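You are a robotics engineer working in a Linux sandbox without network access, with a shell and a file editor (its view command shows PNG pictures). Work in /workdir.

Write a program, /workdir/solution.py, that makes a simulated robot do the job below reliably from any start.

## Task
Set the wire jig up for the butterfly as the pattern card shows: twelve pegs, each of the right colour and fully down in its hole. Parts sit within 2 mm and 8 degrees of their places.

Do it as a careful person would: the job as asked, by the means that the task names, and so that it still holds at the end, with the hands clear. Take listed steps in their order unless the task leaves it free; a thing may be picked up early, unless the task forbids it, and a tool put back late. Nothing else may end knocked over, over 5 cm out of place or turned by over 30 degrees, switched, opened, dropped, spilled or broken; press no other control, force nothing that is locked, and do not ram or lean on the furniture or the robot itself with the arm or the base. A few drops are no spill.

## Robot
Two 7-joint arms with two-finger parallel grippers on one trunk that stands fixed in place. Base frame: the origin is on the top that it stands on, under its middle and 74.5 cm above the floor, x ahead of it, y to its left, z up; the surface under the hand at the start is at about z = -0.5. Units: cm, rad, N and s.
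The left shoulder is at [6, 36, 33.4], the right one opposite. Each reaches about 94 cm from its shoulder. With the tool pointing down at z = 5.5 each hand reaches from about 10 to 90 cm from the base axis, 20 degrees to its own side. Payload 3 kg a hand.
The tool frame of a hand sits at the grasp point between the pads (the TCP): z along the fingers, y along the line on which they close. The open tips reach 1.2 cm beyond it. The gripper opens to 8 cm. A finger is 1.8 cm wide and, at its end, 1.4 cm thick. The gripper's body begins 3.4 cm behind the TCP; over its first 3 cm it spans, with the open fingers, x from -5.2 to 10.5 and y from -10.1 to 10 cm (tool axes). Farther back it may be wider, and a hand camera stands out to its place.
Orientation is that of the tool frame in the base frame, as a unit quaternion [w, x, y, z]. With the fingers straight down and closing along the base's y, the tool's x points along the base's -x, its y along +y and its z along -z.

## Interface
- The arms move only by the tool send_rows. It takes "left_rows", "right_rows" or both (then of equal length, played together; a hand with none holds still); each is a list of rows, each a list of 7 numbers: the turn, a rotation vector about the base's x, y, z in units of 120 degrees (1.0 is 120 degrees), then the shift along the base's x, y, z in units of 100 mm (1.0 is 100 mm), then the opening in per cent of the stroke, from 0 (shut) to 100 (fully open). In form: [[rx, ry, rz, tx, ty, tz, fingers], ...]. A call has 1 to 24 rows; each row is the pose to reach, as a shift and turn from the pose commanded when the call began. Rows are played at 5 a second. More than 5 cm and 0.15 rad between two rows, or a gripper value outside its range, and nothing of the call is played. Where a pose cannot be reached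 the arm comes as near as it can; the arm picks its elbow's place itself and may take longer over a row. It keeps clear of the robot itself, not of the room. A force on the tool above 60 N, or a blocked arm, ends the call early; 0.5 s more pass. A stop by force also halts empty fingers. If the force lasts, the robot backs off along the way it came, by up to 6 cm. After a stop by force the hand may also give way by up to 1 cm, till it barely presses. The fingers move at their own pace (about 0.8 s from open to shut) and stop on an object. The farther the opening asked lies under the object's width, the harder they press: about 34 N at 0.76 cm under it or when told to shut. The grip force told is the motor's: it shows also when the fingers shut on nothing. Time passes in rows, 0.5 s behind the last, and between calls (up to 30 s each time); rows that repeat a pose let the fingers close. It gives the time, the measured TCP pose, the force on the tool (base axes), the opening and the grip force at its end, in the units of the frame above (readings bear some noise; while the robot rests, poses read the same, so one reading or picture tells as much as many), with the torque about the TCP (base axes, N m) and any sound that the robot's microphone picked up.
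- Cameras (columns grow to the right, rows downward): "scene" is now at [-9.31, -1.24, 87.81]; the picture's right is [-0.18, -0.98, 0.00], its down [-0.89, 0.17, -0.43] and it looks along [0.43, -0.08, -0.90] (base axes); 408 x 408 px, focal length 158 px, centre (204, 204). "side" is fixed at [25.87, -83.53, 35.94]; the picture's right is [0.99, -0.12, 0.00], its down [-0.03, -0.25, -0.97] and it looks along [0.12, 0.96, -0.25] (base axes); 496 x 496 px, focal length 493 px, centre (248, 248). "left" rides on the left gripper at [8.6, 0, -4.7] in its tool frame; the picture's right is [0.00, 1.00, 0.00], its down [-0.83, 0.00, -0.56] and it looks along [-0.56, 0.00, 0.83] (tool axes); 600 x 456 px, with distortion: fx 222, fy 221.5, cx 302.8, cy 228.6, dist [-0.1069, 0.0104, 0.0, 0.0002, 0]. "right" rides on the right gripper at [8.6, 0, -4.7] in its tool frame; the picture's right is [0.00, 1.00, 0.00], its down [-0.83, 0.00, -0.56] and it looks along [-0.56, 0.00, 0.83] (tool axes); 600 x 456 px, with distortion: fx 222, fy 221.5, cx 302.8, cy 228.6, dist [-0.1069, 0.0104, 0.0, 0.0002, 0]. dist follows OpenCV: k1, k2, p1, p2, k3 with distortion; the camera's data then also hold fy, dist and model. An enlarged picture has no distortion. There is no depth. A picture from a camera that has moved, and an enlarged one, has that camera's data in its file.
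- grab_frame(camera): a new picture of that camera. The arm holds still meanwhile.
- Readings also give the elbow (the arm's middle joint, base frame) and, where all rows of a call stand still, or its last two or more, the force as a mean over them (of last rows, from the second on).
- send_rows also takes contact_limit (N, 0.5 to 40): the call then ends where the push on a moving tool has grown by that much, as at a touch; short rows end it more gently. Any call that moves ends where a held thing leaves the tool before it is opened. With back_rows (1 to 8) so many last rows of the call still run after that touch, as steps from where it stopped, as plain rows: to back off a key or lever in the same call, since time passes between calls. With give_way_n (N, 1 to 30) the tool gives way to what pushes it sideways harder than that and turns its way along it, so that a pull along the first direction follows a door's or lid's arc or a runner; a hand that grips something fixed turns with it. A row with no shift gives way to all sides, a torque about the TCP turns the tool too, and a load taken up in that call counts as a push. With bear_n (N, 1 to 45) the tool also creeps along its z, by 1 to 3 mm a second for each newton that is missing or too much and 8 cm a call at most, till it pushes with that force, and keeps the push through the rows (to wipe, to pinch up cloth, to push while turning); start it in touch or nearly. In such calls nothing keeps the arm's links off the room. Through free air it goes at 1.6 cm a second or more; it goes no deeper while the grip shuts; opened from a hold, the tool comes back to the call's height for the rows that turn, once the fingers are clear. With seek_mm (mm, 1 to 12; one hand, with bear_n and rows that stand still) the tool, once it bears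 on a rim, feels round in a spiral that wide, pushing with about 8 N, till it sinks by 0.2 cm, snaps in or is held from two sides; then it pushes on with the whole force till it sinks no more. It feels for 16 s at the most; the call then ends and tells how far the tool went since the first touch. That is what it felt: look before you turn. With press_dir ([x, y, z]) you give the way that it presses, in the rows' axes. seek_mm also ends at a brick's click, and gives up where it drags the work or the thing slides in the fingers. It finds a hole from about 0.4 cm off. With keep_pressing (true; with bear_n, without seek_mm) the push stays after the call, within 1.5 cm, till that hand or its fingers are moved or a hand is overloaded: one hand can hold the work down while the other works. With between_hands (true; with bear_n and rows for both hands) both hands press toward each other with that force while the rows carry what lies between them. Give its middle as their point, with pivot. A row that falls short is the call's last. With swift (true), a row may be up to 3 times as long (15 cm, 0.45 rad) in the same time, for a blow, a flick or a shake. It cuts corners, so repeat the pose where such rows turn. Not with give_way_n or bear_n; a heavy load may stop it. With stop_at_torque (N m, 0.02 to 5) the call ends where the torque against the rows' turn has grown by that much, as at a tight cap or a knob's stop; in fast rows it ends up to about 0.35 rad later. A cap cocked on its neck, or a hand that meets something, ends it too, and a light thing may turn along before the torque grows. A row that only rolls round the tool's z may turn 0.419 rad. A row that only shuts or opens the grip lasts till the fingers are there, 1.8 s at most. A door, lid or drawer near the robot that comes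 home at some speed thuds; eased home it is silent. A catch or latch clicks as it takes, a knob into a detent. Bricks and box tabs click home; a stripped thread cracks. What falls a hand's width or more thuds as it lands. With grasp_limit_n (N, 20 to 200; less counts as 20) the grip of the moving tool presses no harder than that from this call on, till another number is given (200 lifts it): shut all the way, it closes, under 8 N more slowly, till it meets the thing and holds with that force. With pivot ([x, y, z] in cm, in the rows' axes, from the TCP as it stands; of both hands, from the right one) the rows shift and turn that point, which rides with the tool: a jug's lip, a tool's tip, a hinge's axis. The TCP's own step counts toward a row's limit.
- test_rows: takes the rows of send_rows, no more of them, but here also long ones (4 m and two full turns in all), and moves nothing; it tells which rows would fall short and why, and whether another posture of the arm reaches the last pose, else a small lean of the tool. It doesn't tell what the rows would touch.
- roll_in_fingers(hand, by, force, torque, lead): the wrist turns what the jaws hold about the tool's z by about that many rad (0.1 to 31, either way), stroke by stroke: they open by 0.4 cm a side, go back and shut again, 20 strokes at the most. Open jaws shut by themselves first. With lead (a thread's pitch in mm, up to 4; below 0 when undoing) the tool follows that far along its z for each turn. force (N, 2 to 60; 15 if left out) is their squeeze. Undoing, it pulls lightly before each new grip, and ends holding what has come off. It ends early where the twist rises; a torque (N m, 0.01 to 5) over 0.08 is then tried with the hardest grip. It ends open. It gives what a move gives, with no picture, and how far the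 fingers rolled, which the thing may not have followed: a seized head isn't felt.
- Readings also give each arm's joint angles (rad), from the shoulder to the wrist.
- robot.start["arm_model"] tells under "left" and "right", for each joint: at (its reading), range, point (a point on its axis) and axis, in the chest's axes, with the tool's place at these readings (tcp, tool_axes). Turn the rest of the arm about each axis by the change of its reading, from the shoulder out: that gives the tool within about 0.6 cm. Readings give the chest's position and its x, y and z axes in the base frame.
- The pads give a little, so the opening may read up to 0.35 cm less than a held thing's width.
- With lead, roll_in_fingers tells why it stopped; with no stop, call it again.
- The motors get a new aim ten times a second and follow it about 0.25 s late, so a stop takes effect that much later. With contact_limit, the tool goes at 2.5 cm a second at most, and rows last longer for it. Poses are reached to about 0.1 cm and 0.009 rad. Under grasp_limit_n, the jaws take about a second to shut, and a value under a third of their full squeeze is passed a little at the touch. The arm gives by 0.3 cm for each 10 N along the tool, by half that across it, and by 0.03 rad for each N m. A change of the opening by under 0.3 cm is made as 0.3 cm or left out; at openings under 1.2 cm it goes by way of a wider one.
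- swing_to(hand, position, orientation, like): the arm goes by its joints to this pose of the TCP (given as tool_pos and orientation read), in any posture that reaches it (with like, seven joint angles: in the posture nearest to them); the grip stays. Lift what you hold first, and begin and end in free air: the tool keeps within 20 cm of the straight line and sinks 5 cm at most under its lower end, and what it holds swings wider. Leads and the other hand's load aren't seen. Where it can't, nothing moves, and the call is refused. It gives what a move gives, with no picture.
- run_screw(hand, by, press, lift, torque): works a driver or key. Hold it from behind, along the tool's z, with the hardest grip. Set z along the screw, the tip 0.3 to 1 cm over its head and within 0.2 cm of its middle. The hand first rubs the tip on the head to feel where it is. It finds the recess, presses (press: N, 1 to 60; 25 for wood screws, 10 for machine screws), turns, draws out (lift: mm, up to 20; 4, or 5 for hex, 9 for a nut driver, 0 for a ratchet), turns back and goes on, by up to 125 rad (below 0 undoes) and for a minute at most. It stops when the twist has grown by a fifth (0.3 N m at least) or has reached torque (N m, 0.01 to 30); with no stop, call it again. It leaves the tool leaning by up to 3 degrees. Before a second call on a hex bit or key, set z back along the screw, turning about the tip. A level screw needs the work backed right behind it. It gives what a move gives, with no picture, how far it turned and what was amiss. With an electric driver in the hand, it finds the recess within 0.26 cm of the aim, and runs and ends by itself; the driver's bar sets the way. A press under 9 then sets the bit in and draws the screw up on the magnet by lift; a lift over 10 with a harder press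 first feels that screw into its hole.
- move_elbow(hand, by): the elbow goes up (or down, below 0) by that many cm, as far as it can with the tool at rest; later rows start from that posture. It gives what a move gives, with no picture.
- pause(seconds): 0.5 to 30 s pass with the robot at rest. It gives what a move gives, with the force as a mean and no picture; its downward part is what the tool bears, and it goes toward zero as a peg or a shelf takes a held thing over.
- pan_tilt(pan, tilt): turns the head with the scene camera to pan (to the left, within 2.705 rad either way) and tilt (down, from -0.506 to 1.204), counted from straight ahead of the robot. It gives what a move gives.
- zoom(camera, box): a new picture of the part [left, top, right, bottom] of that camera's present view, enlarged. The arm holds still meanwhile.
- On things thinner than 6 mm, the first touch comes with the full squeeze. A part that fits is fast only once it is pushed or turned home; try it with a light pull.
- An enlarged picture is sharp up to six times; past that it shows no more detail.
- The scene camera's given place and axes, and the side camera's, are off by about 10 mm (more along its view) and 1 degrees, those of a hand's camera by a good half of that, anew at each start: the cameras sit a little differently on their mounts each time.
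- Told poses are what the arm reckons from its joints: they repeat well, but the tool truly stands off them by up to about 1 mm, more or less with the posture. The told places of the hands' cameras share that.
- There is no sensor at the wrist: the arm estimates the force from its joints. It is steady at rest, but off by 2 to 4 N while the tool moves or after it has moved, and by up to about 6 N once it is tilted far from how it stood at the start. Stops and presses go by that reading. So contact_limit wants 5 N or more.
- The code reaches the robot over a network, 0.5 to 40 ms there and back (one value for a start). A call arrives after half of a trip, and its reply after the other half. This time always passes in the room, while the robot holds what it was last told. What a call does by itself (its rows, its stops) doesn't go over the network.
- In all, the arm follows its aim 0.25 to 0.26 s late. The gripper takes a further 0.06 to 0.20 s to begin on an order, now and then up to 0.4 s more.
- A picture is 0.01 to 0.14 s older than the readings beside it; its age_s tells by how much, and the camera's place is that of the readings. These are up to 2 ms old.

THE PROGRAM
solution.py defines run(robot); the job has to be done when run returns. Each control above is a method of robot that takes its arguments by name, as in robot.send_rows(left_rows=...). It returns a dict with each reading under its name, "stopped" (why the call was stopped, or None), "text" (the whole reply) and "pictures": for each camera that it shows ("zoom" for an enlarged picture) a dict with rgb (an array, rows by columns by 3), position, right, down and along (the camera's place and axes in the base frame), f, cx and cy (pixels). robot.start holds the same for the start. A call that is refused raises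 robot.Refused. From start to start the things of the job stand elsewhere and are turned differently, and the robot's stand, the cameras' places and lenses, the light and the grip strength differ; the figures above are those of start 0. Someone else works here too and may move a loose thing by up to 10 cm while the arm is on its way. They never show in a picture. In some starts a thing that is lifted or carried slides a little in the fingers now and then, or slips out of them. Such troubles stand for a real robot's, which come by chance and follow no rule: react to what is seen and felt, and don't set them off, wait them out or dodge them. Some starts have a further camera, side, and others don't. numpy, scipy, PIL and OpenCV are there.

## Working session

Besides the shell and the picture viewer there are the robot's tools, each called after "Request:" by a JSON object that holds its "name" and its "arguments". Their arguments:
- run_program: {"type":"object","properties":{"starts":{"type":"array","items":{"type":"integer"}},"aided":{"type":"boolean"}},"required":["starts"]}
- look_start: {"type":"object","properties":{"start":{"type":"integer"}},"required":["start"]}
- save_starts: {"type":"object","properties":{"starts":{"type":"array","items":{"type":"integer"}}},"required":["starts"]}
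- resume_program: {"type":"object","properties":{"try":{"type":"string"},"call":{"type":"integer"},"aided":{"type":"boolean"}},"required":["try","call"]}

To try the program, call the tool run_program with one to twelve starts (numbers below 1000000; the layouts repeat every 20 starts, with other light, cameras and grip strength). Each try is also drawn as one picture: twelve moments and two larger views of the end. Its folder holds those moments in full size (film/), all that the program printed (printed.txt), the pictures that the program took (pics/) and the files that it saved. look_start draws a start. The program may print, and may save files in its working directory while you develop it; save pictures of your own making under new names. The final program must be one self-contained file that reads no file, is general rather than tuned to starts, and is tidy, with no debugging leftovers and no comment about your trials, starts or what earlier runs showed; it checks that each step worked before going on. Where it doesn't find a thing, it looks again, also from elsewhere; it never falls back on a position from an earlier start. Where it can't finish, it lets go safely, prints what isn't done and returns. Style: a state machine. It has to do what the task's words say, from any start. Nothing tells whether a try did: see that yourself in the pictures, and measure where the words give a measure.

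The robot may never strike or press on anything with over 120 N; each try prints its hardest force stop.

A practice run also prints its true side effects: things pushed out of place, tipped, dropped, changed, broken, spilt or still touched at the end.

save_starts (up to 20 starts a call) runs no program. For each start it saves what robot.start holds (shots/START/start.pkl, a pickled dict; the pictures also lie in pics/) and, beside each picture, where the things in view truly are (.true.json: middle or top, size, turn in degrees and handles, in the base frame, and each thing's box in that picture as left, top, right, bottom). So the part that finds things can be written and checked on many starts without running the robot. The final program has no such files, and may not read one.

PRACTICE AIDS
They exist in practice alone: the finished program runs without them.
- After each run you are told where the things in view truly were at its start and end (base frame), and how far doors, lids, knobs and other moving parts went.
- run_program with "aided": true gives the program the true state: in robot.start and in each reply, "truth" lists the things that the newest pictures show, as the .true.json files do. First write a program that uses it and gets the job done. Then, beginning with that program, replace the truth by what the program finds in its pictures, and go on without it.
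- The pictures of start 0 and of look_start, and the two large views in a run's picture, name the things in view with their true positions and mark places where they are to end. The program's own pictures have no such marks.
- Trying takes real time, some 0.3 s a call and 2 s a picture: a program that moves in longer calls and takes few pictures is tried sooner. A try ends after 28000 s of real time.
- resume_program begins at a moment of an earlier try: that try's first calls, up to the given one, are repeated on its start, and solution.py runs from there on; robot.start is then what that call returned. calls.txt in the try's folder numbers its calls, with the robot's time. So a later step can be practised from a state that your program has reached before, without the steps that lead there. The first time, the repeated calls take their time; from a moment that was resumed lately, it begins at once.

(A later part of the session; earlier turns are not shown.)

```bash
cd /workdir && sed -n 1050,1593p solution.py
```

```text
        return pose.shifted(-pose.axes @ (-apart, 0, z))
    if abs(lean(held)) > np.pi - MOST_LEAN and z > 1.6:
        return pose.shifted(-pose.axes @ (x - 0.4, 0, apart))
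    return None


# ---------------------------------------------------------------------------- the job

class State(Enum):
    CLEAR = auto()
    FIND_JIG = auto()
    READ_CARD = auto()
    CALIBRATE = auto()
    SURVEY = auto()
    SEARCH = auto()
    CHOOSE = auto()
    INSPECT = auto()
    GRIP = auto()
    PUSH_FREE = auto()
    HAND_OVER = auto()
    LAY_DOWN = auto()
    INSERT = auto()
    VERIFY = auto()
    RECOVER = auto()
    FINISH = auto()
    DONE = auto()


class Job:
    """The state machine. Each state is the method of its name and gives the next state."""

    def __init__(self, robot):
        readings = dict(robot.start)
        self.arm, self.other = Arm(robot, "left", readings), Arm(robot, "right", readings)
        self.scene = Scene()
        self.peg = self.node = None
        self.views, self.trouble_spots = [], []
        self.setbacks = self.picks = self.searches = self.misses = 0
        self.surveyed = False

    def run(self):
        state = State.CLEAR
        while state is not State.DONE:
            try:
                state = getattr(self, state.name.lower())()
            except (Setback, ValueError, cv2.error) as setback:
                print(f"{state.name}: {setback}")
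                self.setbacks += 1
                state = State.RECOVER if self.setbacks < MOST_SETBACKS else State.FINISH

    # ------------------------------------------------------------------------ states

    def clear(self):
        """Takes both hands up and out of the way."""
        for arm in (self.other, self.arm):
            arm.go(arm.pose.not_below(38))
            arm.swing(Pose(arm.own(PARK)))
            arm.parked = True
        return State.FIND_JIG

    def find_jig(self):
        """Looks from one place after another until the jig and its lettering are seen."""
        scene = self.scene
        for arm, place in itertools.product(self.usable_arms(), OVERVIEWS):
            self.use(arm)
            self.view_from(Pose(arm.own(place)))
            level = scene.jig.top[2] if scene.jig else JIG_SIZE[2]
            sighting = find_jig(arm.look(), level)
            if not sighting and scene.jig:
                sighting = find_jig(arm.look(scene.jig.top, 17), level)
            if sighting:
                scene.jig = sighting.jig
                if not arm.calibrated:
                    arm.white = jig_white(arm.look(), scene.jig)
                    arm.zoom_white = jig_white(arm.look(scene.jig.top, 13), scene.jig)
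                return State.READ_CARD
        return State.FINISH

    def read_card(self):
        """Reads the pattern, and where the card stands."""
        for arm, (place, pitch) in itertools.product(self.usable_arms(), CARD_VIEWS):
            self.use(arm)
            self.view_from(Pose(arm.own(place), 0, pitch))
            card = find_card(arm.look(), self.scene.jig.table_z)
            if card:
                self.scene.card = card
                break
        if not self.scene.card:
            return State.FINISH
        return State.SURVEY if self.arm.calibrated and self.other.calibrated else State.CALIBRATE

    def calibrate(self):
        """Finds how a camera sits on its hand, from pictures of the jig's holes."""
        if self.arm.calibrated:
            self.use(self.other)
            return State.FIND_JIG
        arm, top = self.arm, self.scene.jig.top
        sightings = []
        for offset, yaw, pitch in (((0, 0, 24), 0, 0), ((0, 0, 13), 0.9, 0), ((3, -5, 9), 0, 0),
                                   ((0, 0, 13), -0.9, 0), ((2, -2, 13), -1.0, 0.5)):
            self.travel(arm.roomy(Pose(top + arm.own(offset), arm.side * yaw, pitch)))
            sightings.append(find_jig(arm.look(), top[2]))
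        if sum(sighting is None for sighting in sightings) > 1:
            raise Setback("the jig's holes were not seen from all sides")
        mount, jig, misfit = fit_mount([sighting for sighting in sightings if sighting])
        if misfit > 0.6:
            raise Setback("the pictures of the jig do not fit together")
        arm.mount, arm.calibrated, self.scene.jig = mount, True, jig
        if not self.other.calibrated:
            self.use(self.other)
        return State.FIND_JIG

    def survey(self):
        """Finds the loose pegs, and sees whether those that were set still stand in their holes."""
        arm, scene = self.arm, self.scene
        wide, close = [], []
        for offset in ((-4, -14, 19), (-3, 9, 19), (6, -2, 19)):
            self.view_from(Pose(scene.jig.top + arm.own(offset), 0, 0.25))
            wide.append(arm.look())
            close.append(arm.look(scene.jig.top + UP, 11.5))
        scene.slabs = find_board(wide, scene.jig)
        scene.loose = find_pegs(wide + close, scene.could_hold_peg)
        self.follow_jig(close[-1])
        scene.filled = {node for node in scene.filled if stands(close, scene.seated(node), 0.35)}
        pegs, scene.loose = scene.loose, []
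        self.add_loose(pegs)
        self.surveyed = True
        return State.CHOOSE

    def search(self):
        """Looks over the whole table for pegs that are missing."""
        self.searches += 1
        for arm in self.usable_arms():
            self.use(arm)
            views = []
            for place, pitch in SEARCH_VIEWS:
                with suppress(Setback):
                    self.view_from(Pose(arm.own(place), 0, pitch))
                    views.append(arm.look())
            self.add_loose(find_pegs(views, self.scene.could_hold_peg))
        return State.CHOOSE

    def choose(self):
        """Decides what is to become of the peg in the hand, or which peg to take next."""
        held = self.arm.held
        if held:
            self.misses += 1
            if self.misses > MOST_MISSES or abs(held.axis[1]) > 0.5:
                return State.LAY_DOWN
            return State.INSERT if abs(lean(held)) < MOST_LEAN else State.HAND_OVER
        options = [(peg, arm) for peg in self.scene.loose for arm in (self.arm, self.other)
                   if self.scene.open_holes(peg.colour) and arm.reaches(peg.middle)
                   and self.troubles(peg) < MOST_TROUBLES]
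        if options and self.picks < MOST_PICKS:
            self.peg, arm = min(options, key=lambda option: self.rank(*option))
            self.use(arm)
            self.scene.loose.remove(self.peg)
            self.picks, self.misses = self.picks + 1, 0
            return State.INSPECT
        if not self.surveyed:
            return State.SURVEY
        if self.scene.open_holes() and self.searches < MOST_SEARCHES:
            return State.SEARCH
        return State.FINISH

    def inspect(self):
        """Measures the chosen peg from both sides and from close by."""
        scene = self.scene
        self.trouble_spots.append(self.peg.middle)
        grasp = self.plan_grasp(lift=5)
        if not grasp:
            raise Setback(f"the hand does not get near the {self.peg.colour} peg")
        self.arm.opening = grasp.opening
        self.views = self.look_round(grasp.pose)
        self.peg = measure_peg(self.views, self.peg)
        *earlier, newest = [agreement(view, self.peg) > 0.4 for view in self.views]
        if not (newest and any(earlier)):
            raise Setback(f"the {self.peg.colour} peg is not where it was seen")
        for node in scene.open_holes(self.peg.colour):
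            if self.peg.tilt < 0.1 and length(self.peg.middle - scene.seated(node).middle) < 0.2:
                scene.filled.add(node)
                self.trouble_spots.pop()
                return State.CHOOSE
        return State.GRIP

    def grip(self):
        """Goes onto the peg, measures it once more between the fingers, takes it and lifts it."""
        arm, peg = self.arm, self.peg
        grasp = self.plan_grasp(lift=0)
        if not grasp or (self.troubles(peg) == MOST_TROUBLES - 1 and not peg.upright):
            return State.PUSH_FREE
        arm.opening, self.surveyed = grasp.opening, False
        self.travel(grasp.pose.raised(2))
        if arm.feel(grasp.pose):
            if arm.pose.place[2] - grasp.pose.place[2] > 0.3:
                raise Setback(f"the fingers met something on the way to the {peg.colour} peg")
            arm.go(arm.pose.raised(0.1))
        arm.shut_on(fit_peg([*self.views, arm.look(peg.middle)], peg, SHIFTS, 0), grasp.width)
        self.rise(arm)
        self.trouble_spots.pop()
        return State.CHOOSE

    def push_free(self):
        """Pushes a peg that lies too tight for the open fingers out to where there is room."""
        arm = self.arm
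        start, end = self.plan_push()
        arm.opening, self.surveyed = 0, False
        self.travel(start.raised(2))
        if arm.feel(start):
            raise Setback(f"the fingers met something beside the {self.peg.colour} peg")
        arm.feel(end, force=10)
        self.rise(arm)
        return State.SURVEY

    def hand_over(self):
        """Passes the peg to the other hand, which is held level to take it by its crown."""
        giver, taker = self.arm, self.other
        meeting = self.plan_meeting()
        waiting = meeting and offer_pose(giver.held, meeting, 6)
        if not waiting:
            return State.LAY_DOWN
        self.withdraw(giver)
        giver.swing(waiting)
        self.unpark(taker)
        taker.opening = 2 * giver.held.radius + 1.2
        taker.go(Pose(taker.pose.place, meeting.yaw), meeting)
        try:
            self.pass_peg(meeting)
        finally:
            self.other.release()
            giver.go(waiting)
        self.park(self.other)
        return State.CHOOSE

    def lay_down(self):
        """Puts the peg on a free part of the table, where it can be taken in a better way."""
        arm = self.arm
        pose = self.plan_laying()
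        self.travel(pose.raised(2))
        arm.feel(pose.raised(-0.4), stride=0.3, force=6)
        arm.release()
        self.rise(arm)
        return State.SURVEY

    def insert(self):
        """Carries the peg to its hole, looks at both once more and pushes it home."""
        def height():
            return arm.pose.place[2] - seat.place[2]

        arm, scene = self.arm, self.scene
        self.node, seat = self.plan_seat()
        self.travel(seat.raised(4))
        self.follow_jig(arm.look())
        may_seek = self.check_hold() and self.misses > 1
        seat = seat_pose(arm.held, scene.jig.hole(self.node), seat.yaw)
        if arm.feel(seat.raised(STEM + 0.5)):
            raise Setback(f"something is in the way above hole {hole_name(self.node)}")
        touched = arm.feel(seat.raised(-0.6), stride=0.2)
        for force in (18, 30):
            if height() > STEM - 0.1 and may_seek:
                arm.stay(bear_n=10, seek_mm=4, press_dir=[0, 0, -1])
            if 0.2 < height() <= STEM - 0.1:
                arm.feel(seat.raised(-1.2), stride=0.15, force=force)
        if not touched or arm.empty:
            raise Setback(f"the peg did not come to rest in hole {hole_name(self.node)}")
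        if height() > 0.5:
            self.rise(arm)
            return State.CHOOSE
        self.peg = scene.seated(self.node, arm.held.colour)
        arm.release()
        self.surveyed = False
        return State.VERIFY

    def verify(self):
        """Sees whether the peg stands fully down in the hole, crown up."""
        arm, scene = self.arm, self.scene
        scene.loose.append(self.peg)
        arm.go(arm.pose.raised(5))
        self.follow_jig(arm.look())
        peg = scene.seated(self.node, self.peg.colour)
        view = arm.look(peg.middle)
        if not stands([view], peg, slack=0.2) or stem_evidence(view, peg.reversed()) > 0:
            raise Setback(f"the peg does not stand in hole {hole_name(self.node)}")
        if self.node in scene.card.pattern:
            scene.loose.pop()
            scene.filled.add(self.node)
        return State.CHOOSE

    def recover(self):
        """Draws the hands back, so that everything can be looked at anew."""
        for arm in (self.other, self.arm):
            if arm.opening == 0 and (not arm.held or arm.empty):
                arm.release()
        self.park(self.other)
        self.unpark(self.arm)
        self.withdraw(self.arm)
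        return State.FIND_JIG

    def finish(self):
        """Lets go, takes the hands clear and tells what is left undone."""
        for step in (self.recover, lambda: self.arm.held and self.lay_down(),
                     lambda: self.park(self.arm)):
            with suppress(Setback):
                step()
        if not self.scene.card:
            print("Not done: the jig or the pattern card was not found, so no peg is set.")
        elif self.scene.open_holes():
            print("Not done:", ", ".join(f"{self.scene.card.pattern[node]} peg in {hole_name(node)}"
                                         for node in self.scene.open_holes()))
        else:
            print("All pegs are set as the card shows.")
        return State.DONE

    # ------------------------------------------------------------------------ deciding

    def usable_arms(self):
        return [self.arm] if self.arm.held else [self.arm, self.other]

    def troubles(self, peg):
        """How often taking a peg at this place has not led on."""
        return sum(length(spot - peg.middle) < 1.5 for spot in self.trouble_spots)

    def rank(self, peg, arm):
        """Pegs in the way come first, then those that could topple; hands change seldom."""
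        scene = self.scene
        upright = peg.upright
        setter = arm if upright else self.other if arm is self.arm else self.arm
        direct = any(setter.reaches(scene.jig.hole(node)) for node in scene.open_holes(peg.colour))
        stored = any(block.outside(peg.middle) < 0 for block in scene.slabs[1:])
        own_side = arm.side * (peg.middle - scene.jig.top)[1] > 0
        return (self.troubles(peg), scene.jig.outside(peg.middle) > 0, not direct,
                own_side != self.troubles(peg) % 2, arm is not self.arm, not upright, stored,
                peg.middle[0])

    def gets_to(self, pose):
        """Whether the hand can come down to this pose, with some play toward the other arm."""
        arm = self.arm
        hub = arm.own(HUB)
        nearer = pose.shifted(0.7 * unit((self.other.shoulder - pose.place) * FLAT))
        return abs(arm.twist(pose)) < 2.9 and arm.can_go(
            *(arm.carried_to(hub, end) for end in (arm.pose, pose)), nearer.raised(7), nearer, pose)

    def plan_grasp(self, lift):
        """The best way to take the chosen peg of those that are free down to this lift, or None."""
        def room(grasp, height):
            points = grasp.pose.raised(height).carries(shapes[grasp.opening])
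            return self.scene.room(points, floor=self.peg.lowest() + 0.4)

        ways, tried = grasps(self.peg), set()
        shapes = {opening: hand_points(opening) for opening in {grasp.opening for grasp in ways}}
        for grasp in sorted(ways, key=lambda grasp: grasp.cost - min(room(grasp, 0), 0.5)):
            if grasp.pose not in tried and room(grasp, lift) > 0.05:
                if self.gets_to(grasp.pose):
                    return grasp
                tried.add(grasp.pose)
        return None

    def plan_push(self):
        """The first and the last pose of a push that gives the chosen peg more room."""
        ways = [] if self.peg.upright else self.scene.free_pushes(self.peg)
        for start, end in ways[:60]:
            if self.gets_to(start) and self.gets_to(end):
                return start, end
        raise Setback(f"there is no room to take or push the {self.peg.colour} peg")

    def plan_laying(self):
        """The pose for laying the held peg down, so that it can be taken again by its shoulder."""
        arm, scene = self.arm, self.scene
        spots = filter(arm.reaches, scene.free_spots())
        for spot, yaw in itertools.product(spots, (0, -arm.side * np.pi / 2, np.pi)):
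            poses = laying_pose(arm.held, spot, yaw + np.pi), Pose(spot, yaw).raised(FINGER_TIP)
            if all(scene.room(pose.carries(hand_points(4))) > 0.8 and self.gets_to(pose)
                   for pose in poses):
                return poses[0]
        raise Setback("there is no free place to lay the peg down")

    def plan_meeting(self):
        """The pose in which the other hand can wait for a peg, or None."""
        poses = [Pose(self.other.own(place), self.other.side * MEETING_YAW, -np.pi / 2)
                 for place in MEETING_PLACES]
        return next((pose for pose in poses if self.scene.room(pose.carries(hand_points(4))) > 0),
                    None)

    def plan_seat(self):
        """The hole for the held peg and the hand's pose there.

        The hand fills the holes from its far side on. Where it gets to none of them, it takes a
        spare hole from which the other hand can carry on.
        """
        arm, scene, held = self.arm, self.scene, self.arm.held
        hole = scene.jig.hole
        points = np.vstack([hand_points(2 * held.radius + 0.8), held.rims])
        spare = [node for node in map(tuple, NODES.tolist()) if node not in scene.card.pattern]
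        nodes = sorted(scene.open_holes(held.colour), key=lambda node: -arm.span(hole(node)))
        nodes += sorted(spare,
                        key=lambda node: abs(hole(node)[1]) + abs(hole(node)[0] - GATE[0]) / 4)
        for node in (node for node in nodes if arm.reaches(hole(node))):
            poses = [seat_pose(held, hole(node), yaw) for yaw in YAWS]
            rooms = {pose: scene.room(pose.carries(points), floor=np.inf) for pose in poses
                     if abs(arm.twist(pose)) < 2.6}
            for pose in sorted(rooms, key=lambda pose: 0.1 * abs(pose.yaw) - min(rooms[pose], 0.5)):
                if rooms[pose] > 0.3 and self.gets_to(pose):
                    return node, pose
        raise Setback(f"no hole is free for the {held.colour} peg")

    # ------------------------------------------------------------------------ checking

    def add_loose(self, pegs):
        for peg in pegs:
            if all(known.distance(peg.middle) > 0 for known in self.scene.pegs()):
                self.scene.loose.append(peg)

    def look_round(self, pose):
        """Pictures of the chosen peg from both sides of this pose, and from just above it."""
        arm, views, above = self.arm, [], pose.raised(5)
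        sides = [arm.roomy(pose.shifted(aside * pose.axes[:, 1] + (ahead, 0, 13)))
                 for ahead in (0, 7) for aside in (8, -8)]
        for place in (*sides, above):
            way = (len(views) < 2 or place is above) and self.route(place)
            if way:
                arm.go(*way)
                views.append(arm.look(self.peg.middle, 3.2))
        if len(views) < 2:
            raise Setback(f"the {self.peg.colour} peg cannot be seen from two sides")
        return views

    def follow_jig(self, view):
        """Measures the jig anew in a picture that the hand has just taken."""
        arm = self.arm
        hand = cKDTree(arm.pose.carries(arm.points()))

        def hidden(holes):
            lines = holes[..., None, :] + ((view.place - holes)[..., None, :]
                                           * np.linspace(0, 0.72, 45)[:, None])
            gaps = [peg.distance(lines) for peg in self.scene.pegs()]
            gaps.append(hand.query(lines, distance_upper_bound=1)[0] - 0.2)
            return np.min(gaps, (0, -1)) < 0.3

        jig = follow_jig(view, self.scene.jig, hidden)
        if jig is None:
            raise Setback("the jig is not where it was seen")
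        self.scene.jig = jig

    def check_hold(self):
        """Follows a slide of the peg in the fingers, and tells whether it sits as is thought."""
        arm = self.arm
        peg = arm.held.moved(*arm.frame)
        view = arm.look(peg.middle)
        slid = max((Peg(peg.colour, peg.middle + slide * UP, peg.axis) for slide in SLIDES),
                   key=lambda fit: end_support(view, fit))
        if end_support(view, slid) > end_support(view, peg) + 0.25:
            arm.held = slid.relative_to(*arm.frame)
        return end_support(view, slid) > 0.88

    # ------------------------------------------------------------------------ moving

    def use(self, arm):
        """Makes this the working arm, with the other one out of its way."""
        if arm is not self.arm:
            self.park(self.arm)
            self.arm, self.other = arm, self.arm
        self.unpark(arm)
        if arm.wound_up:
            self.withdraw(arm)

    def unpark(self, arm):
        if arm.parked:
            arm.parked = False
            arm.swing(Pose(arm.own(GATE)))

    def park(self, arm):
        if arm.parked:
            return
        if self.arm.parked or self.other.parked:
            self.withdraw(arm)
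            arm.swing(Pose(arm.own(GATE)))
        else:
            arm.go(Pose(arm.own(GATE), arm.pose.yaw))
        arm.swing(Pose(arm.own(PARK)))
        arm.parked = True

    def withdraw(self, arm):
        """Takes the hand up to the middle of the workplace, and the arm to its easy posture."""
        self.rise(arm)
        hub = Pose(arm.own(HUB))
        arm.go(arm.roomy(arm.pose.not_below(12)), arm.carried_to(hub.place, arm.pose), hub)
        arm.swing(hub)

    def safe_height(self, arm, pose):
        """The lowest height at which the hand, turned as in this pose, passes over all pegs."""
        if not self.scene.jig:
            return pose.place[2]
        return self.scene.ceiling() + pose.place[2] - pose.carries(arm.points())[:, 2].min()

    def rise(self, arm):
        """Lifts the hand clear of the pegs, and turns it down if it is held out for the other."""
        pose = arm.pose
        if pose.pitch < -0.55:
            arm.go(Pose(pose.place, pose.yaw))
        elif pose.place[2] < self.safe_height(arm, pose) - 0.2:
            arm.go(pose.not_below(self.safe_height(arm, pose)))

    def route(self, goal):
        """A way over the pegs and past the card to the goal, or to as near above it; or None."""
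        arm, card = self.arm, self.scene.card
        self.rise(arm)
        start, goal = arm.pose, goal.not_below(self.safe_height(arm, goal))
        ways = [[goal]]
        for z in (12, 20, 32):
            hub = arm.own((*HUB[:2], z))
            ways += [[start.not_below(z), *via, goal.not_below(z), goal]
                     for via in ([], [arm.carried_to(hub, start), arm.carried_to(hub, goal)])]
        points = arm.points()
        for way in ways:
            swept = np.vstack([pose.carries(points) for pose in arm.steps(way)])
            if (not card or card.distance(swept).min() > 0.3) and arm.can_go(*way):
                return way
        return None

    def travel(self, goal):
        way = self.route(goal)
        if not way:
            raise Setback(f"the {self.arm.name} hand finds no free way")
        self.arm.go(*way)

    def view_from(self, pose):
        if self.arm.wound_up:
            self.withdraw(self.arm)
        self.travel(self.arm.roomy(pose))

    def pass_peg(self, meeting):
        """Feeds the peg in between the waiting fingers, whose arm then becomes the working one."""
        giver, taker = self.arm, self.other
        for distance in (2, 0):
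            self.check_hold()
            offer = offer_pose(giver.held, meeting, distance)
            if not offer or giver.feel(offer):
                raise Setback("the peg did not get between the fingers of the other hand")
        taker.shut_on(giver.held.moved(*giver.frame), 2 * giver.held.radius)
        self.arm, self.other, self.misses = taker, giver, 0


def run(robot):
    Job(robot).run()
```

View /workdir/runs/024_start10106/film.png

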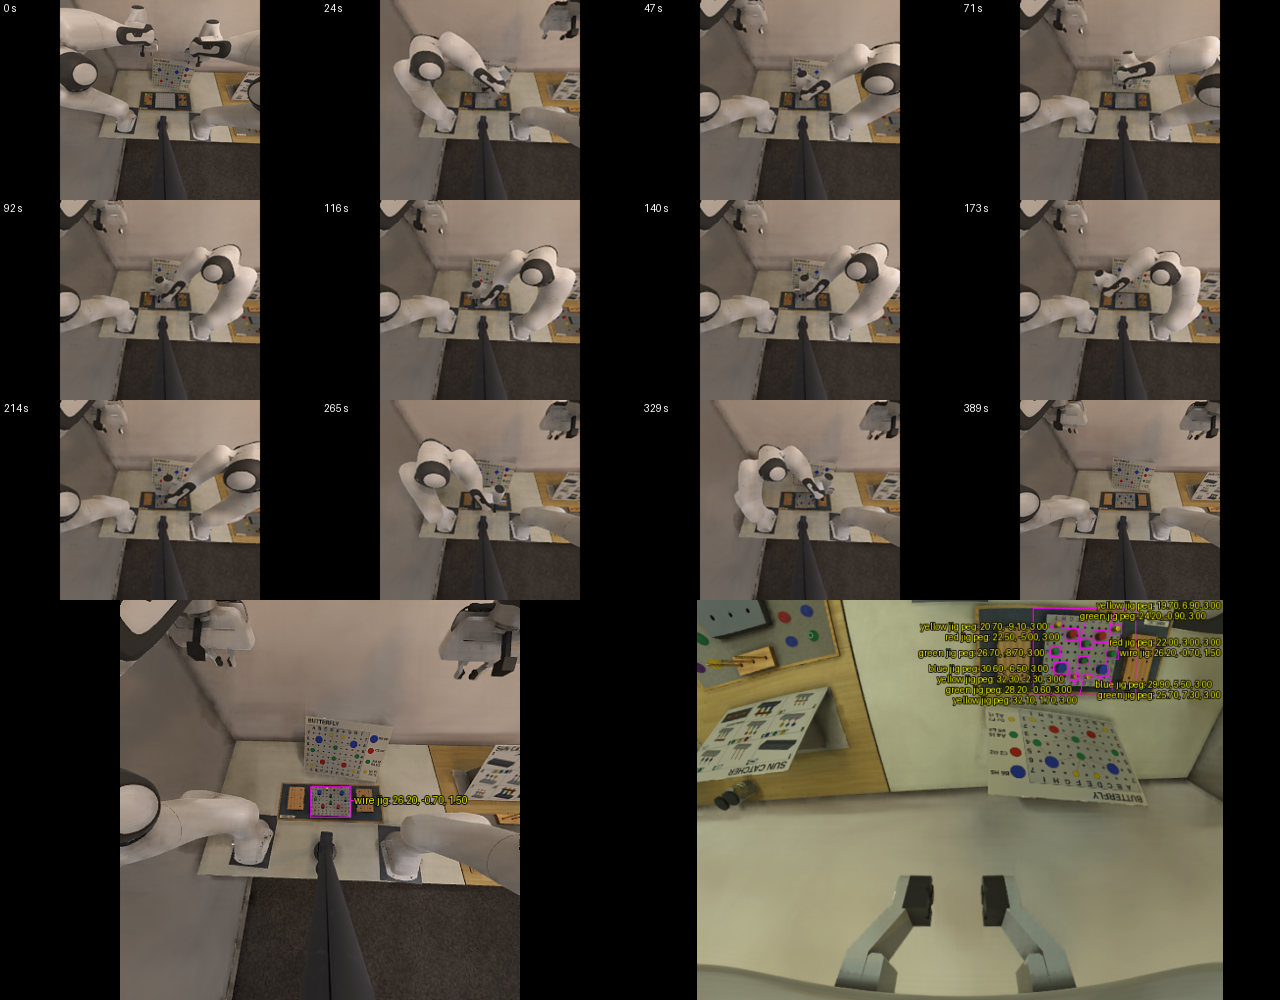

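Request:
{"name": "run_program", "arguments": {"starts": [21000,22101,23202,24303,25404,26507,27611,28715,29817,30918]}}

```text
start 21000: the program ran to its end; ended at 432 s after 583 calls; force stops 0; side effects: none; picture: runs/027_start21000/film.png
truly, at the start (base frame, cm): wire jig middle [27.4, -2.2, 1.2], turned -103.0 degrees; blue jig peg middle [22.2, 16.0, 1.9], turned -97.0 degrees; blue jig peg middle [24.6, -18.1, 2.4], turned -103.0 degrees; red jig peg middle [32.1, 13.2, 2.4], turned -103.0 degrees; red jig peg middle [23.5, -22.8, 2.4], turned -103.0 degrees; green jig peg middle [36.7, 12.1, 2.4], turned -103.0 degrees; green jig peg middle [28.2, -23.9, 2.4], turned -103.0 degrees; green jig peg middle [28.5, 19.0, 2.4], turned -103.0 degrees; green jig peg middle [20.0, -17.0, 2.4], turned -103.0 degrees; yellow jig peg middle [37.8, 16.8, 2.4], turned -103.0 degrees; yellow jig peg middle [18.9, -21.7, 2.4], turned -103.0 degrees; yellow jig peg middle [33.2, 17.9, 2.4], turned -103.0 degrees; yellow jig peg middle [29.3, -19.2, 2.4], turned -103.0 degrees; pattern card middle [56.4, -2.3, 12.7], turned -99.0 degrees; peg block middle [32.6, 15.6, 1.1], turned -103.0 degrees; peg block middle [24.1, -20.4, 1.1], turned -103.0 degrees
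truly, at the end (base frame, cm): wire jig middle [27.3, -2.2, 1.2], turned -103.0 degrees; blue jig peg middle [32.6, 2.7, 2.6], turned -97.0 degrees; blue jig peg middle [29.8, -9.0, 2.6], turned -103.0 degrees; red jig peg middle [24.3, 2.6, 2.6], turned -104.0 degrees; red jig peg middle [22.5, -5.2, 2.6], turned -97.0 degrees; green jig peg middle [29.2, -2.7, 2.6], turned -103.0 degrees; green jig peg middle [25.3, -1.8, 2.6], turned -103.0 degrees; green jig peg middle [29.1, 5.6, 2.6], turned -102.0 degrees; green jig peg middle [25.4, -10.0, 2.6], turned -103.0 degrees; yellow jig peg middle [33.6, -1.6, 2.6], turned -103.0 degrees; yellow jig peg middle [32.7, -5.6, 2.6], turned -103.0 degrees; yellow jig peg middle [23.3, 7.0, 2.6], turned -103.0 degrees; yellow jig peg middle [19.6, -8.6, 2.6], turned -101.0 degrees
INSERT: the green peg has slipped out of the fingers
All pegs are set as the card shows.

start 22101: the program ran to its end; ended at 389 s after 527 calls; force stops 0; side effects: none; picture: runs/027_start22101/film.png
truly, at the start (base frame, cm): wire jig middle [32.9, -0.6, 1.7], turned -91.0 degrees; blue jig peg middle [25.5, 13.5, 2.4], turned 125.0 degrees; blue jig peg middle [33.6, -16.7, 2.9], turned -91.0 degrees; red jig peg middle [34.2, 15.5, 2.9], turned -91.0 degrees; red jig peg middle [33.5, -21.5, 2.9], turned -91.0 degrees; green jig peg middle [39.0, 15.4, 2.9], turned -91.0 degrees; green jig peg middle [38.3, -21.5, 2.9], turned -91.0 degrees; green jig peg middle [30.3, 23.2, 2.4], turned -135.0 degrees; green jig peg middle [28.8, -16.6, 2.9], turned -91.0 degrees; yellow jig peg middle [39.1, 20.2, 2.9], turned -91.0 degrees; yellow jig peg middle [29.3, -24.6, 2.4], turned -86.0 degrees; yellow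 jig peg middle [34.3, 20.3, 2.9], turned -91.0 degrees; yellow jig peg middle [38.4, -16.7, 2.9], turned -91.0 degrees; peg block middle [34.2, 17.9, 1.6], turned -91.0 degrees; pattern card middle [61.3, -2.6, 13.2], turned -86.0 degrees; wire jig board middle [32.9, -0.6, 0.4], turned -91.0 degrees
truly, at the end (base frame, cm): wire jig middle [32.9, -0.5, 1.7], turned -91.0 degrees; blue jig peg middle [37.0, 5.4, 3.1], turned 84.0 degrees; blue jig peg middle [36.8, -6.6, 3.1], turned -91.0 degrees; red jig peg middle [29.0, 3.5, 3.1], turned -91.0 degrees; red jig peg middle [28.8, -4.5, 3.1], turned -91.0 degrees; green jig peg middle [34.9, -0.6, 3.1], turned -92.0 degrees; green jig peg middle [30.9, -0.5, 3.1], turned -91.0 degrees; green jig peg middle [33.0, 7.4, 3.1], turned -134.0 degrees; green jig peg middle [32.8, -8.5, 3.1], turned -91.0 degrees; yellow jig peg middle [27.0, 7.5, 3.1], turned -91.0 degrees; yellow jig peg middle [38.9, -2.7, 3.1], turned -85.0 degrees; yellow jig peg middle [38.9, 1.4, 3.1], turned -92.0 degrees; yellow jig peg middle [26.8, -8.4, 3.1], turned -91.0 degrees
All pegs are set as the card shows.

start 23202: the program ran to its end; ended at 390 s after 529 calls; force stops 0; side effects: none; picture: runs/027_start23202/film.png
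truly, at the start (base frame, cm): wire jig middle [31.4, -2.5, 1.6], turned -79.0 degrees; blue jig peg middle [20.8, 9.6, 2.3], turned -15.0 degrees; blue jig peg middle [35.5, -18.1, 2.8], turned -79.0 degrees; red jig peg middle [29.3, 13.5, 2.8], turned -79.0 degrees; red jig peg middle [36.4, -22.9, 2.8], turned -79.0 degrees; green jig peg middle [34.0, 14.4, 2.8], turned -79.0 degrees; green jig peg middle [41.1, -21.9, 2.8], turned -79.0 degrees; green jig peg middle [23.7, 17.3, 2.8], turned -79.0 degrees; green jig peg middle [30.8, -19.1, 2.8], turned -79.0 degrees; yellow jig peg middle [33.1, 19.1, 2.8], turned -79.0 degrees; yellow jig peg middle [31.7, -23.8, 2.8], turned -79.0 degrees; yellow jig peg middle [28.4, 18.2, 2.8], turned -79.0 degrees; yellow jig peg middle [40.2, -17.2, 2.8], turned -79.0 degrees; pattern card middle [54.0, 10.1, 13.1], turned -83.0 degrees; peg block middle [35.9, -20.5, 1.5], turned -79.0 degrees; wire jig board middle [31.4, -2.5, 0.3], turned -79.0 degrees
truly, at the end (base frame, cm): wire jig middle [31.4, -2.5, 1.6], turned -79.0 degrees; blue jig peg middle [34.2, 4.1, 3.0], turned -74.0 degrees; blue jig peg middle [36.5, -7.7, 3.0], turned -79.0 degrees; red jig peg middle [26.7, 0.6, 3.0], turned -79.0 degrees; red jig peg middle [28.2, -7.3, 3.0], turned -79.0 degrees; green jig peg middle [33.4, -2.2, 3.0], turned -79.0 degrees; green jig peg middle [29.4, -2.9, 3.0], turned -79.0 degrees; green jig peg middle [29.9, 5.3, 3.0], turned -79.0 degrees; green jig peg middle [33.0, -10.4, 3.0], turned -79.0 degrees; yellow jig peg middle [37.7, -3.4, 3.0], turned -79.0 degrees; yellow jig peg middle [27.0, -11.6, 3.0], turned -79.0 degrees; yellow jig peg middle [36.9, 0.6, 3.0], turned -79.0 degrees; yellow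 jig peg middle [24.0, 4.2, 3.0], turned -79.0 degrees
All pegs are set as the card shows.

start 24303: the program ran to its end; ended at 583 s after 699 calls; force stops 0; side effects: none; picture: runs/027_start24303/film.png
truly, at the start (base frame, cm): wire jig middle [29.4, 2.4, 1.2], turned -173.0 degrees; blue jig peg middle [20.5, 16.6, 1.6], turned 105.0 degrees; blue jig peg middle [36.2, -13.0, 2.5], turned -78.0 degrees; red jig peg middle [29.6, 18.5, 2.5], turned -78.0 degrees; red jig peg middle [37.2, -17.7, 2.5], turned -78.0 degrees; green jig peg middle [34.3, 19.5, 2.5], turned -78.0 degrees; green jig peg middle [41.9, -16.7, 2.5], turned -78.0 degrees; green jig peg middle [23.9, 22.3, 2.5], turned -78.0 degrees; green jig peg middle [31.5, -14.0, 2.5], turned -78.0 degrees; yellow jig peg middle [33.3, 24.2, 2.5], turned -78.0 degrees; yellow jig peg middle [32.5, -18.6, 2.5], turned -78.0 degrees; yellow jig peg middle [28.6, 23.2, 2.5], turned -78.0 degrees; yellow jig peg middle [40.9, -12.0, 2.5], turned -78.0 degrees; pattern card middle [54.5, 12.6, 12.8], turned -75.0 degrees; peg block middle [29.1, 20.9, 1.1], turned -78.0 degrees; peg block middle [36.7, -15.3, 1.1], turned -78.0 degrees
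truly, at the end (base frame, cm): wire jig middle [29.4, 2.4, 1.2], turned -173.0 degrees; blue jig peg middle [23.9, -2.3, 2.7], turned -8.0 degrees; blue jig peg middle [35.9, -0.9, 2.7], turned -88.0 degrees; red jig peg middle [32.9, 6.8, 2.7], turned -78.0 degrees; red jig peg middle [24.9, 5.8, 2.7], turned -79.0 degrees; green jig peg middle [29.2, 4.3, 2.7], turned -78.0 degrees; green jig peg middle [21.5, 1.4, 2.7], turned -78.0 degrees; green jig peg middle [37.4, 3.3, 2.7], turned -78.0 degrees; green jig peg middle [29.7, 0.4, 2.7], turned -128.0 degrees; yellow jig peg middle [20.8, 7.4, 2.7], turned -78.0 degrees; yellow jig peg middle [32.1, -3.4, 2.7], turned -78.0 degrees; yellow jig peg middle [36.7, 9.3, 2.7], turned -78.0 degrees; yellow jig peg middle [28.1, -3.8, 2.7], turned -78.0 degrees
INSERT: the blue peg has slipped out of the fingers
All pegs are set as the card shows.

start 25404: the program ran to its end; ended at 395 s after 530 calls; force stops 0; side effects: none; picture: runs/027_start25404/film.png
truly, at the start (base frame, cm): wire jig middle [30.6, 0.9, 1.3], turned -91.0 degrees; blue jig peg middle [23.8, 15.5, 2.1], turned -90.0 degrees; blue jig peg middle [31.2, -15.2, 2.6], turned -91.0 degrees; red jig peg middle [32.0, 17.0, 2.6], turned -91.0 degrees; red jig peg middle [31.1, -20.0, 2.6], turned -91.0 degrees; green jig peg middle [36.8, 16.9, 2.6], turned -91.0 degrees; green jig peg middle [35.9, -20.1, 2.6], turned -91.0 degrees; green jig peg middle [27.3, 21.9, 2.6], turned -91.0 degrees; green jig peg middle [26.4, -15.1, 2.6], turned -91.0 degrees; yellow jig peg middle [36.9, 21.7, 2.6], turned -91.0 degrees; yellow jig peg middle [26.3, -19.9, 2.6], turned -91.0 degrees; yellow jig peg middle [32.1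, 21.8, 2.6], turned -91.0 degrees; yellow jig peg middle [36.0, -15.3, 2.6], turned -91.0 degrees; pattern card middle [57.4, 7.2, 12.9], turned -92.0 degrees; peg block middle [32.0, 19.4, 1.2], turned -91.0 degrees; peg block middle [31.2, -17.6, 1.2], turned -91.0 degrees
truly, at the end (base frame, cm): wire jig middle [30.6, 0.9, 1.3], turned -91.0 degrees; blue jig peg middle [34.7, 6.8, 2.8], turned -90.0 degrees; blue jig peg middle [34.5, -5.2, 2.8], turned -92.0 degrees; red jig peg middle [26.7, 5.0, 2.8], turned -92.0 degrees; red jig peg middle [26.5, -3.0, 2.8], turned -92.0 degrees; green jig peg middle [32.6, 0.9, 2.8], turned -91.0 degrees; green jig peg middle [28.6, 0.9, 2.8], turned -105.0 degrees; green jig peg middle [30.8, 8.9, 2.8], turned -91.0 degrees; green jig peg middle [30.4, -7.1, 2.8], turned -91.0 degrees; yellow jig peg middle [24.8, 9.1, 2.8], turned -92.0 degrees; yellow jig peg middle [36.6, -1.2, 2.8], turned -91.0 degrees; yellow jig peg middle [36.6, 2.8, 2.8], turned -91.0 degrees; yellow jig peg middle [24.4, -7.0, 2.8], turned -91.0 degrees
All pegs are set as the card shows.

start 26507: the program ran to its end; ended at 503 s after 611 calls; force stops 0; side effects: none; picture: runs/027_start26507/film.png
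truly, at the start (base frame, cm): wire jig middle [26.8, 1.8, 0.7], turned -175.0 degrees; blue jig peg middle [16.9, 16.1, 1.5], turned -68.0 degrees; blue jig peg middle [25.2, -12.9, 2.0], turned -92.0 degrees; red jig peg middle [26.2, 19.3, 2.0], turned -92.0 degrees; red jig peg middle [25.1, -17.7, 2.0], turned -92.0 degrees; green jig peg middle [31.0, 19.1, 2.0], turned -92.0 degrees; green jig peg middle [29.9, -17.8, 2.0], turned -92.0 degrees; green jig peg middle [21.6, 24.2, 2.0], turned -92.0 degrees; green jig peg middle [20.4, -12.7, 2.0], turned -92.0 degrees; yellow jig peg middle [35.5, 21.6, 1.5], turned -40.0 degrees; yellow jig peg middle [20.3, -17.5, 2.0], turned -92.0 degrees; yellow jig peg middle [26.4, 24.1, 2.0], turned -92.0 degrees; yellow jig peg middle [30.0, -13.0, 2.0], turned -92.0 degrees; pattern card middle [50.6, -4.4, 12.3], turned -94.0 degrees; peg block middle [25.2, -15.3, 0.6], turned -92.0 degrees; wire jig board middle [24.7, 3.2, -0.6], turned -92.0 degrees
truly, at the end (base frame, cm): wire jig middle [26.8, 1.8, 0.7], turned -175.0 degrees; blue jig peg middle [33.1, -1.6, 2.2], turned -68.0 degrees; blue jig peg middle [21.2, -2.8, 2.2], turned -93.0 degrees; red jig peg middle [30.4, 6.1, 2.2], turned -71.0 degrees; red jig peg middle [22.4, 5.4, 2.2], turned -92.0 degrees; green jig peg middle [26.6, 3.8, 2.2], turned -96.0 degrees; green jig peg middle [18.8, 1.0, 2.2], turned -92.0 degrees; green jig peg middle [34.7, 2.5, 2.2], turned -102.0 degrees; green jig peg middle [27.0, -0.2, 2.2], turned -91.0 degrees; yellow jig peg middle [29.4, -4.0, 2.2], turned -101.0 degrees; yellow jig peg middle [25.4, -4.4, 2.2], turned -92.0 degrees; yellow jig peg middle [18.2, 7.0, 2.2], turned -92.0 degrees; yellow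 jig peg middle [34.2, 8.5, 2.2], turned -92.0 degrees
INSERT: the yellow peg has slipped out of the fingers
All pegs are set as the card shows.

start 27611: the program ran to its end; ended at 389 s after 549 calls; force stops 0; side effects: none; picture: runs/027_start27611/film.png
truly, at the start (base frame, cm): wire jig middle [29.3, 4.5, 1.3], turned -83.0 degrees; blue jig peg middle [18.3, 17.7, 2.0], turned -18.0 degrees; blue jig peg middle [32.2, -11.3, 2.5], turned -83.0 degrees; red jig peg middle [28.5, 20.6, 2.5], turned -83.0 degrees; red jig peg middle [32.7, -16.1, 2.5], turned -83.0 degrees; green jig peg middle [33.3, 21.2, 2.5], turned -83.0 degrees; green jig peg middle [37.5, -15.6, 2.5], turned -83.0 degrees; green jig peg middle [24.1, 28.4, 2.0], turned 87.0 degrees; green jig peg middle [27.4, -11.9, 2.5], turned -83.0 degrees; yellow jig peg middle [32.7, 26.0, 2.5], turned -83.0 degrees; yellow jig peg middle [28.0, -16.7, 2.5], turned -83.0 degrees; yellow jig peg middle [37.0, -10.8, 2.5], turned -83.0 degrees; pattern card middle [53.9, 1.7, 12.8], turned -85.0 degrees; peg block middle [32.5, -13.7, 1.2], turned -83.0 degrees; peg block middle [28.2, 23.0, 1.2], turned -83.0 degrees
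truly, at the end (base frame, cm): wire jig middle [29.3, 4.5, 1.3], turned -84.0 degrees; blue jig peg middle [32.6, 10.9, 2.7], turned -18.0 degrees; blue jig peg middle [33.9, -1.0, 2.7], turned -84.0 degrees; red jig peg middle [24.9, 8.1, 2.7], turned -84.0 degrees; red jig peg middle [25.8, 0.1, 2.7], turned -84.0 degrees; green jig peg middle [31.3, 4.7, 2.7], turned -84.0 degrees; green jig peg middle [27.3, 4.3, 2.7], turned -84.0 degrees; green jig peg middle [28.4, 12.5, 2.7], turned 67.0 degrees; green jig peg middle [30.2, -3.5, 2.7], turned -83.0 degrees; yellow jig peg middle [22.4, 11.8, 2.7], turned -84.0 degrees; yellow jig peg middle [24.2, -4.1, 2.7], turned -84.0 degrees; yellow jig peg middle [35.0, 7.2, 2.7], turned -80.0 degrees; yellow jig peg middle [35.5, 3.2, 2.7], turned -84.0 degrees
All pegs are set as the card shows.

start 28715: the program ran to its end; ended at 409 s after 532 calls; force stops 0; side effects: none; picture: runs/027_start28715/film.png
truly, at the start (base frame, cm): wire jig middle [29.3, 0.5, 0.8], turned -79.0 degrees; blue jig peg middle [16.4, 14.8, 1.5], turned 15.0 degrees; blue jig peg middle [33.3, -15.1, 2.0], turned -79.0 degrees; red jig peg middle [27.2, 16.5, 2.0], turned -79.0 degrees; red jig peg middle [34.2, -19.8, 2.0], turned -79.0 degrees; green jig peg middle [31.9, 17.4, 2.0], turned -79.0 degrees; green jig peg middle [38.9, -18.9, 2.0], turned -79.0 degrees; green jig peg middle [21.6, 20.3, 2.0], turned -79.0 degrees; green jig peg middle [28.6, -16.0, 2.0], turned -79.0 degrees; yellow jig peg middle [31.0, 22.1, 2.0], turned -79.0 degrees; yellow jig peg middle [29.5, -20.8, 2.0], turned -79.0 degrees; yellow jig peg middle [26.3, 21.2, 2.0], turned -79.0 degrees; yellow jig peg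 middle [38.0, -14.2, 2.0], turned -79.0 degrees; pattern card middle [54.7, 6.2, 12.4], turned -71.0 degrees; peg block middle [33.8, -17.5, 0.7], turned -79.0 degrees; peg block middle [26.8, 18.8, 0.7], turned -79.0 degrees
truly, at the end (base frame, cm): wire jig middle [29.3, 0.5, 0.8], turned -79.0 degrees; blue jig peg middle [32.1, 7.1, 2.2], turned 14.0 degrees; blue jig peg middle [34.3, -4.7, 2.2], turned -79.0 degrees; red jig peg middle [24.6, 3.6, 2.2], turned -79.0 degrees; red jig peg middle [26.1, -4.2, 2.2], turned -79.0 degrees; green jig peg middle [31.3, 0.8, 2.2], turned -79.0 degrees; green jig peg middle [27.3, 0.1, 2.2], turned -79.0 degrees; green jig peg middle [27.8, 8.3, 2.2], turned -79.0 degrees; green jig peg middle [30.8, -7.4, 2.2], turned -79.0 degrees; yellow jig peg middle [35.6, -0.4, 2.2], turned -79.0 degrees; yellow jig peg middle [24.9, -8.5, 2.2], turned -79.0 degrees; yellow jig peg middle [34.8, 3.6, 2.2], turned -79.0 degrees; yellow jig peg middle [21.9, 7.2, 2.2], turned -79.0 degrees
All pegs are set as the card shows.

start 29817: the program ran to its end; ended at 406 s after 529 calls; force stops 0; side effects: none; picture: runs/027_start29817/film.png
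truly, at the start (base frame, cm): wire jig middle [28.4, -1.9, 0.8], turned -5.0 degrees; blue jig peg middle [22.0, 16.3, 1.6], turned -88.0 degrees; blue jig peg middle [25.5, -16.8, 2.1], turned -103.0 degrees; red jig peg middle [32.7, 14.6, 2.1], turned -103.0 degrees; red jig peg middle [24.4, -21.5, 2.1], turned -103.0 degrees; green jig peg middle [37.4, 13.5, 2.1], turned -103.0 degrees; green jig peg middle [29.1, -22.6, 2.1], turned -103.0 degrees; green jig peg middle [29.1, 20.3, 2.1], turned -103.0 degrees; green jig peg middle [20.8, -15.8, 2.1], turned -103.0 degrees; yellow jig peg middle [38.5, 18.2, 2.1], turned -103.0 degrees; yellow jig peg middle [19.8, -20.4, 2.1], turned -103.0 degrees; yellow jig peg middle [33.8, 19.2, 2.1], turned -103.0 degrees; yellow jig peg middle [30.2, -17.9, 2.1], turned -103.0 degrees; pattern card middle [52.9, -12.0, 12.4], turned -94.0 degrees; peg block middle [25.0, -19.2, 0.7], turned -103.0 degrees; wire jig board middle [28.1, -0.9, -0.5], turned -103.0 degrees
truly, at the end (base frame, cm): wire jig middle [28.4, -1.9, 0.8], turned -5.0 degrees; blue jig peg middle [34.7, 1.6, 2.3], turned -88.0 degrees; blue jig peg middle [22.8, 2.6, 2.3], turned -103.0 degrees; red jig peg middle [32.0, -6.2, 2.3], turned -103.0 degrees; red jig peg middle [24.1, -5.6, 2.3], turned -103.0 degrees; green jig peg middle [28.6, 0.1, 2.3], turned -103.0 degrees; green jig peg middle [20.4, -1.2, 2.3], turned -103.0 degrees; green jig peg middle [36.4, -2.6, 2.3], turned -113.0 degrees; green jig peg middle [28.2, -3.9, 2.3], turned -102.0 degrees; yellow jig peg middle [26.9, 4.3, 2.3], turned -104.0 degrees; yellow jig peg middle [35.9, -8.6, 2.3], turned -103.0 degrees; yellow jig peg middle [30.9, 3.9, 2.3], turned -103.0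 degrees; yellow jig peg middle [20.0, -7.2, 2.3], turned -103.0 degrees
All pegs are set as the card shows.

start 30918: the program ran to its end; ended at 401 s after 527 calls; force stops 0; side effects: none; picture: runs/027_start30918/film.png
truly, at the start (base frame, cm): wire jig middle [27.9, 2.4, 1.4], turned -102.0 degrees; blue jig peg middle [23.2, 21.3, 2.2], turned 30.0 degrees; blue jig peg middle [25.6, -13.5, 2.7], turned -102.0 degrees; red jig peg middle [32.2, 18.0, 2.7], turned -102.0 degrees; red jig peg middle [24.6, -18.2, 2.7], turned -102.0 degrees; green jig peg middle [36.9, 17.0, 2.7], turned -102.0 degrees; green jig peg middle [29.3, -19.2, 2.7], turned -102.0 degrees; green jig peg middle [28.4, 23.7, 2.7], turned -102.0 degrees; green jig peg middle [20.9, -12.5, 2.7], turned -102.0 degrees; yellow jig peg middle [37.8, 21.7, 2.7], turned -102.0 degrees; yellow jig peg middle [19.9, -17.2, 2.7], turned -102.0 degrees; yellow jig peg middle [33.1, 22.7, 2.7], turned -102.0 degrees; yellow jig peg middle [30.3, -14.5, 2.7], turned -102.0 degrees; pattern card middle [55.6, 9.3, 13.0], turned -95.0 degrees; peg block middle [32.7, 20.3, 1.3], turned -102.0 degrees; peg block middle [25.1, -15.9, 1.3], turned -102.0 degrees
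truly, at the end (base frame, cm): wire jig middle [27.9, 2.4, 1.4], turned -102.0 degrees; blue jig peg middle [33.0, 7.5, 2.9], turned 30.0 degrees; blue jig peg middle [30.5, -4.3, 2.9], turned -101.0 degrees; red jig peg middle [24.8, 7.2, 2.9], turned -102.0 degrees; red jig peg middle [23.1, -0.7, 2.9], turned -102.0 degrees; green jig peg middle [29.8, 2.0, 2.9], turned -101.0 degrees; green jig peg middle [25.9, 2.8, 2.9], turned -102.0 degrees; green jig peg middle [29.5, 10.3, 2.9], turned -102.0 degrees; green jig peg middle [26.2, -5.4, 2.9], turned -102.0 degrees; yellow jig peg middle [34.1, 3.2, 2.9], turned -102.0 degrees; yellow jig peg middle [33.4, -0.8, 2.9], turned -101.0 degrees; yellow jig peg middle [23.6, 11.5, 2.9], turned -102.0 degrees; yellow jig peg middle [20.4, -4.2, 2.9], turned -102.0 degrees
All pegs are set as the card shows.
```

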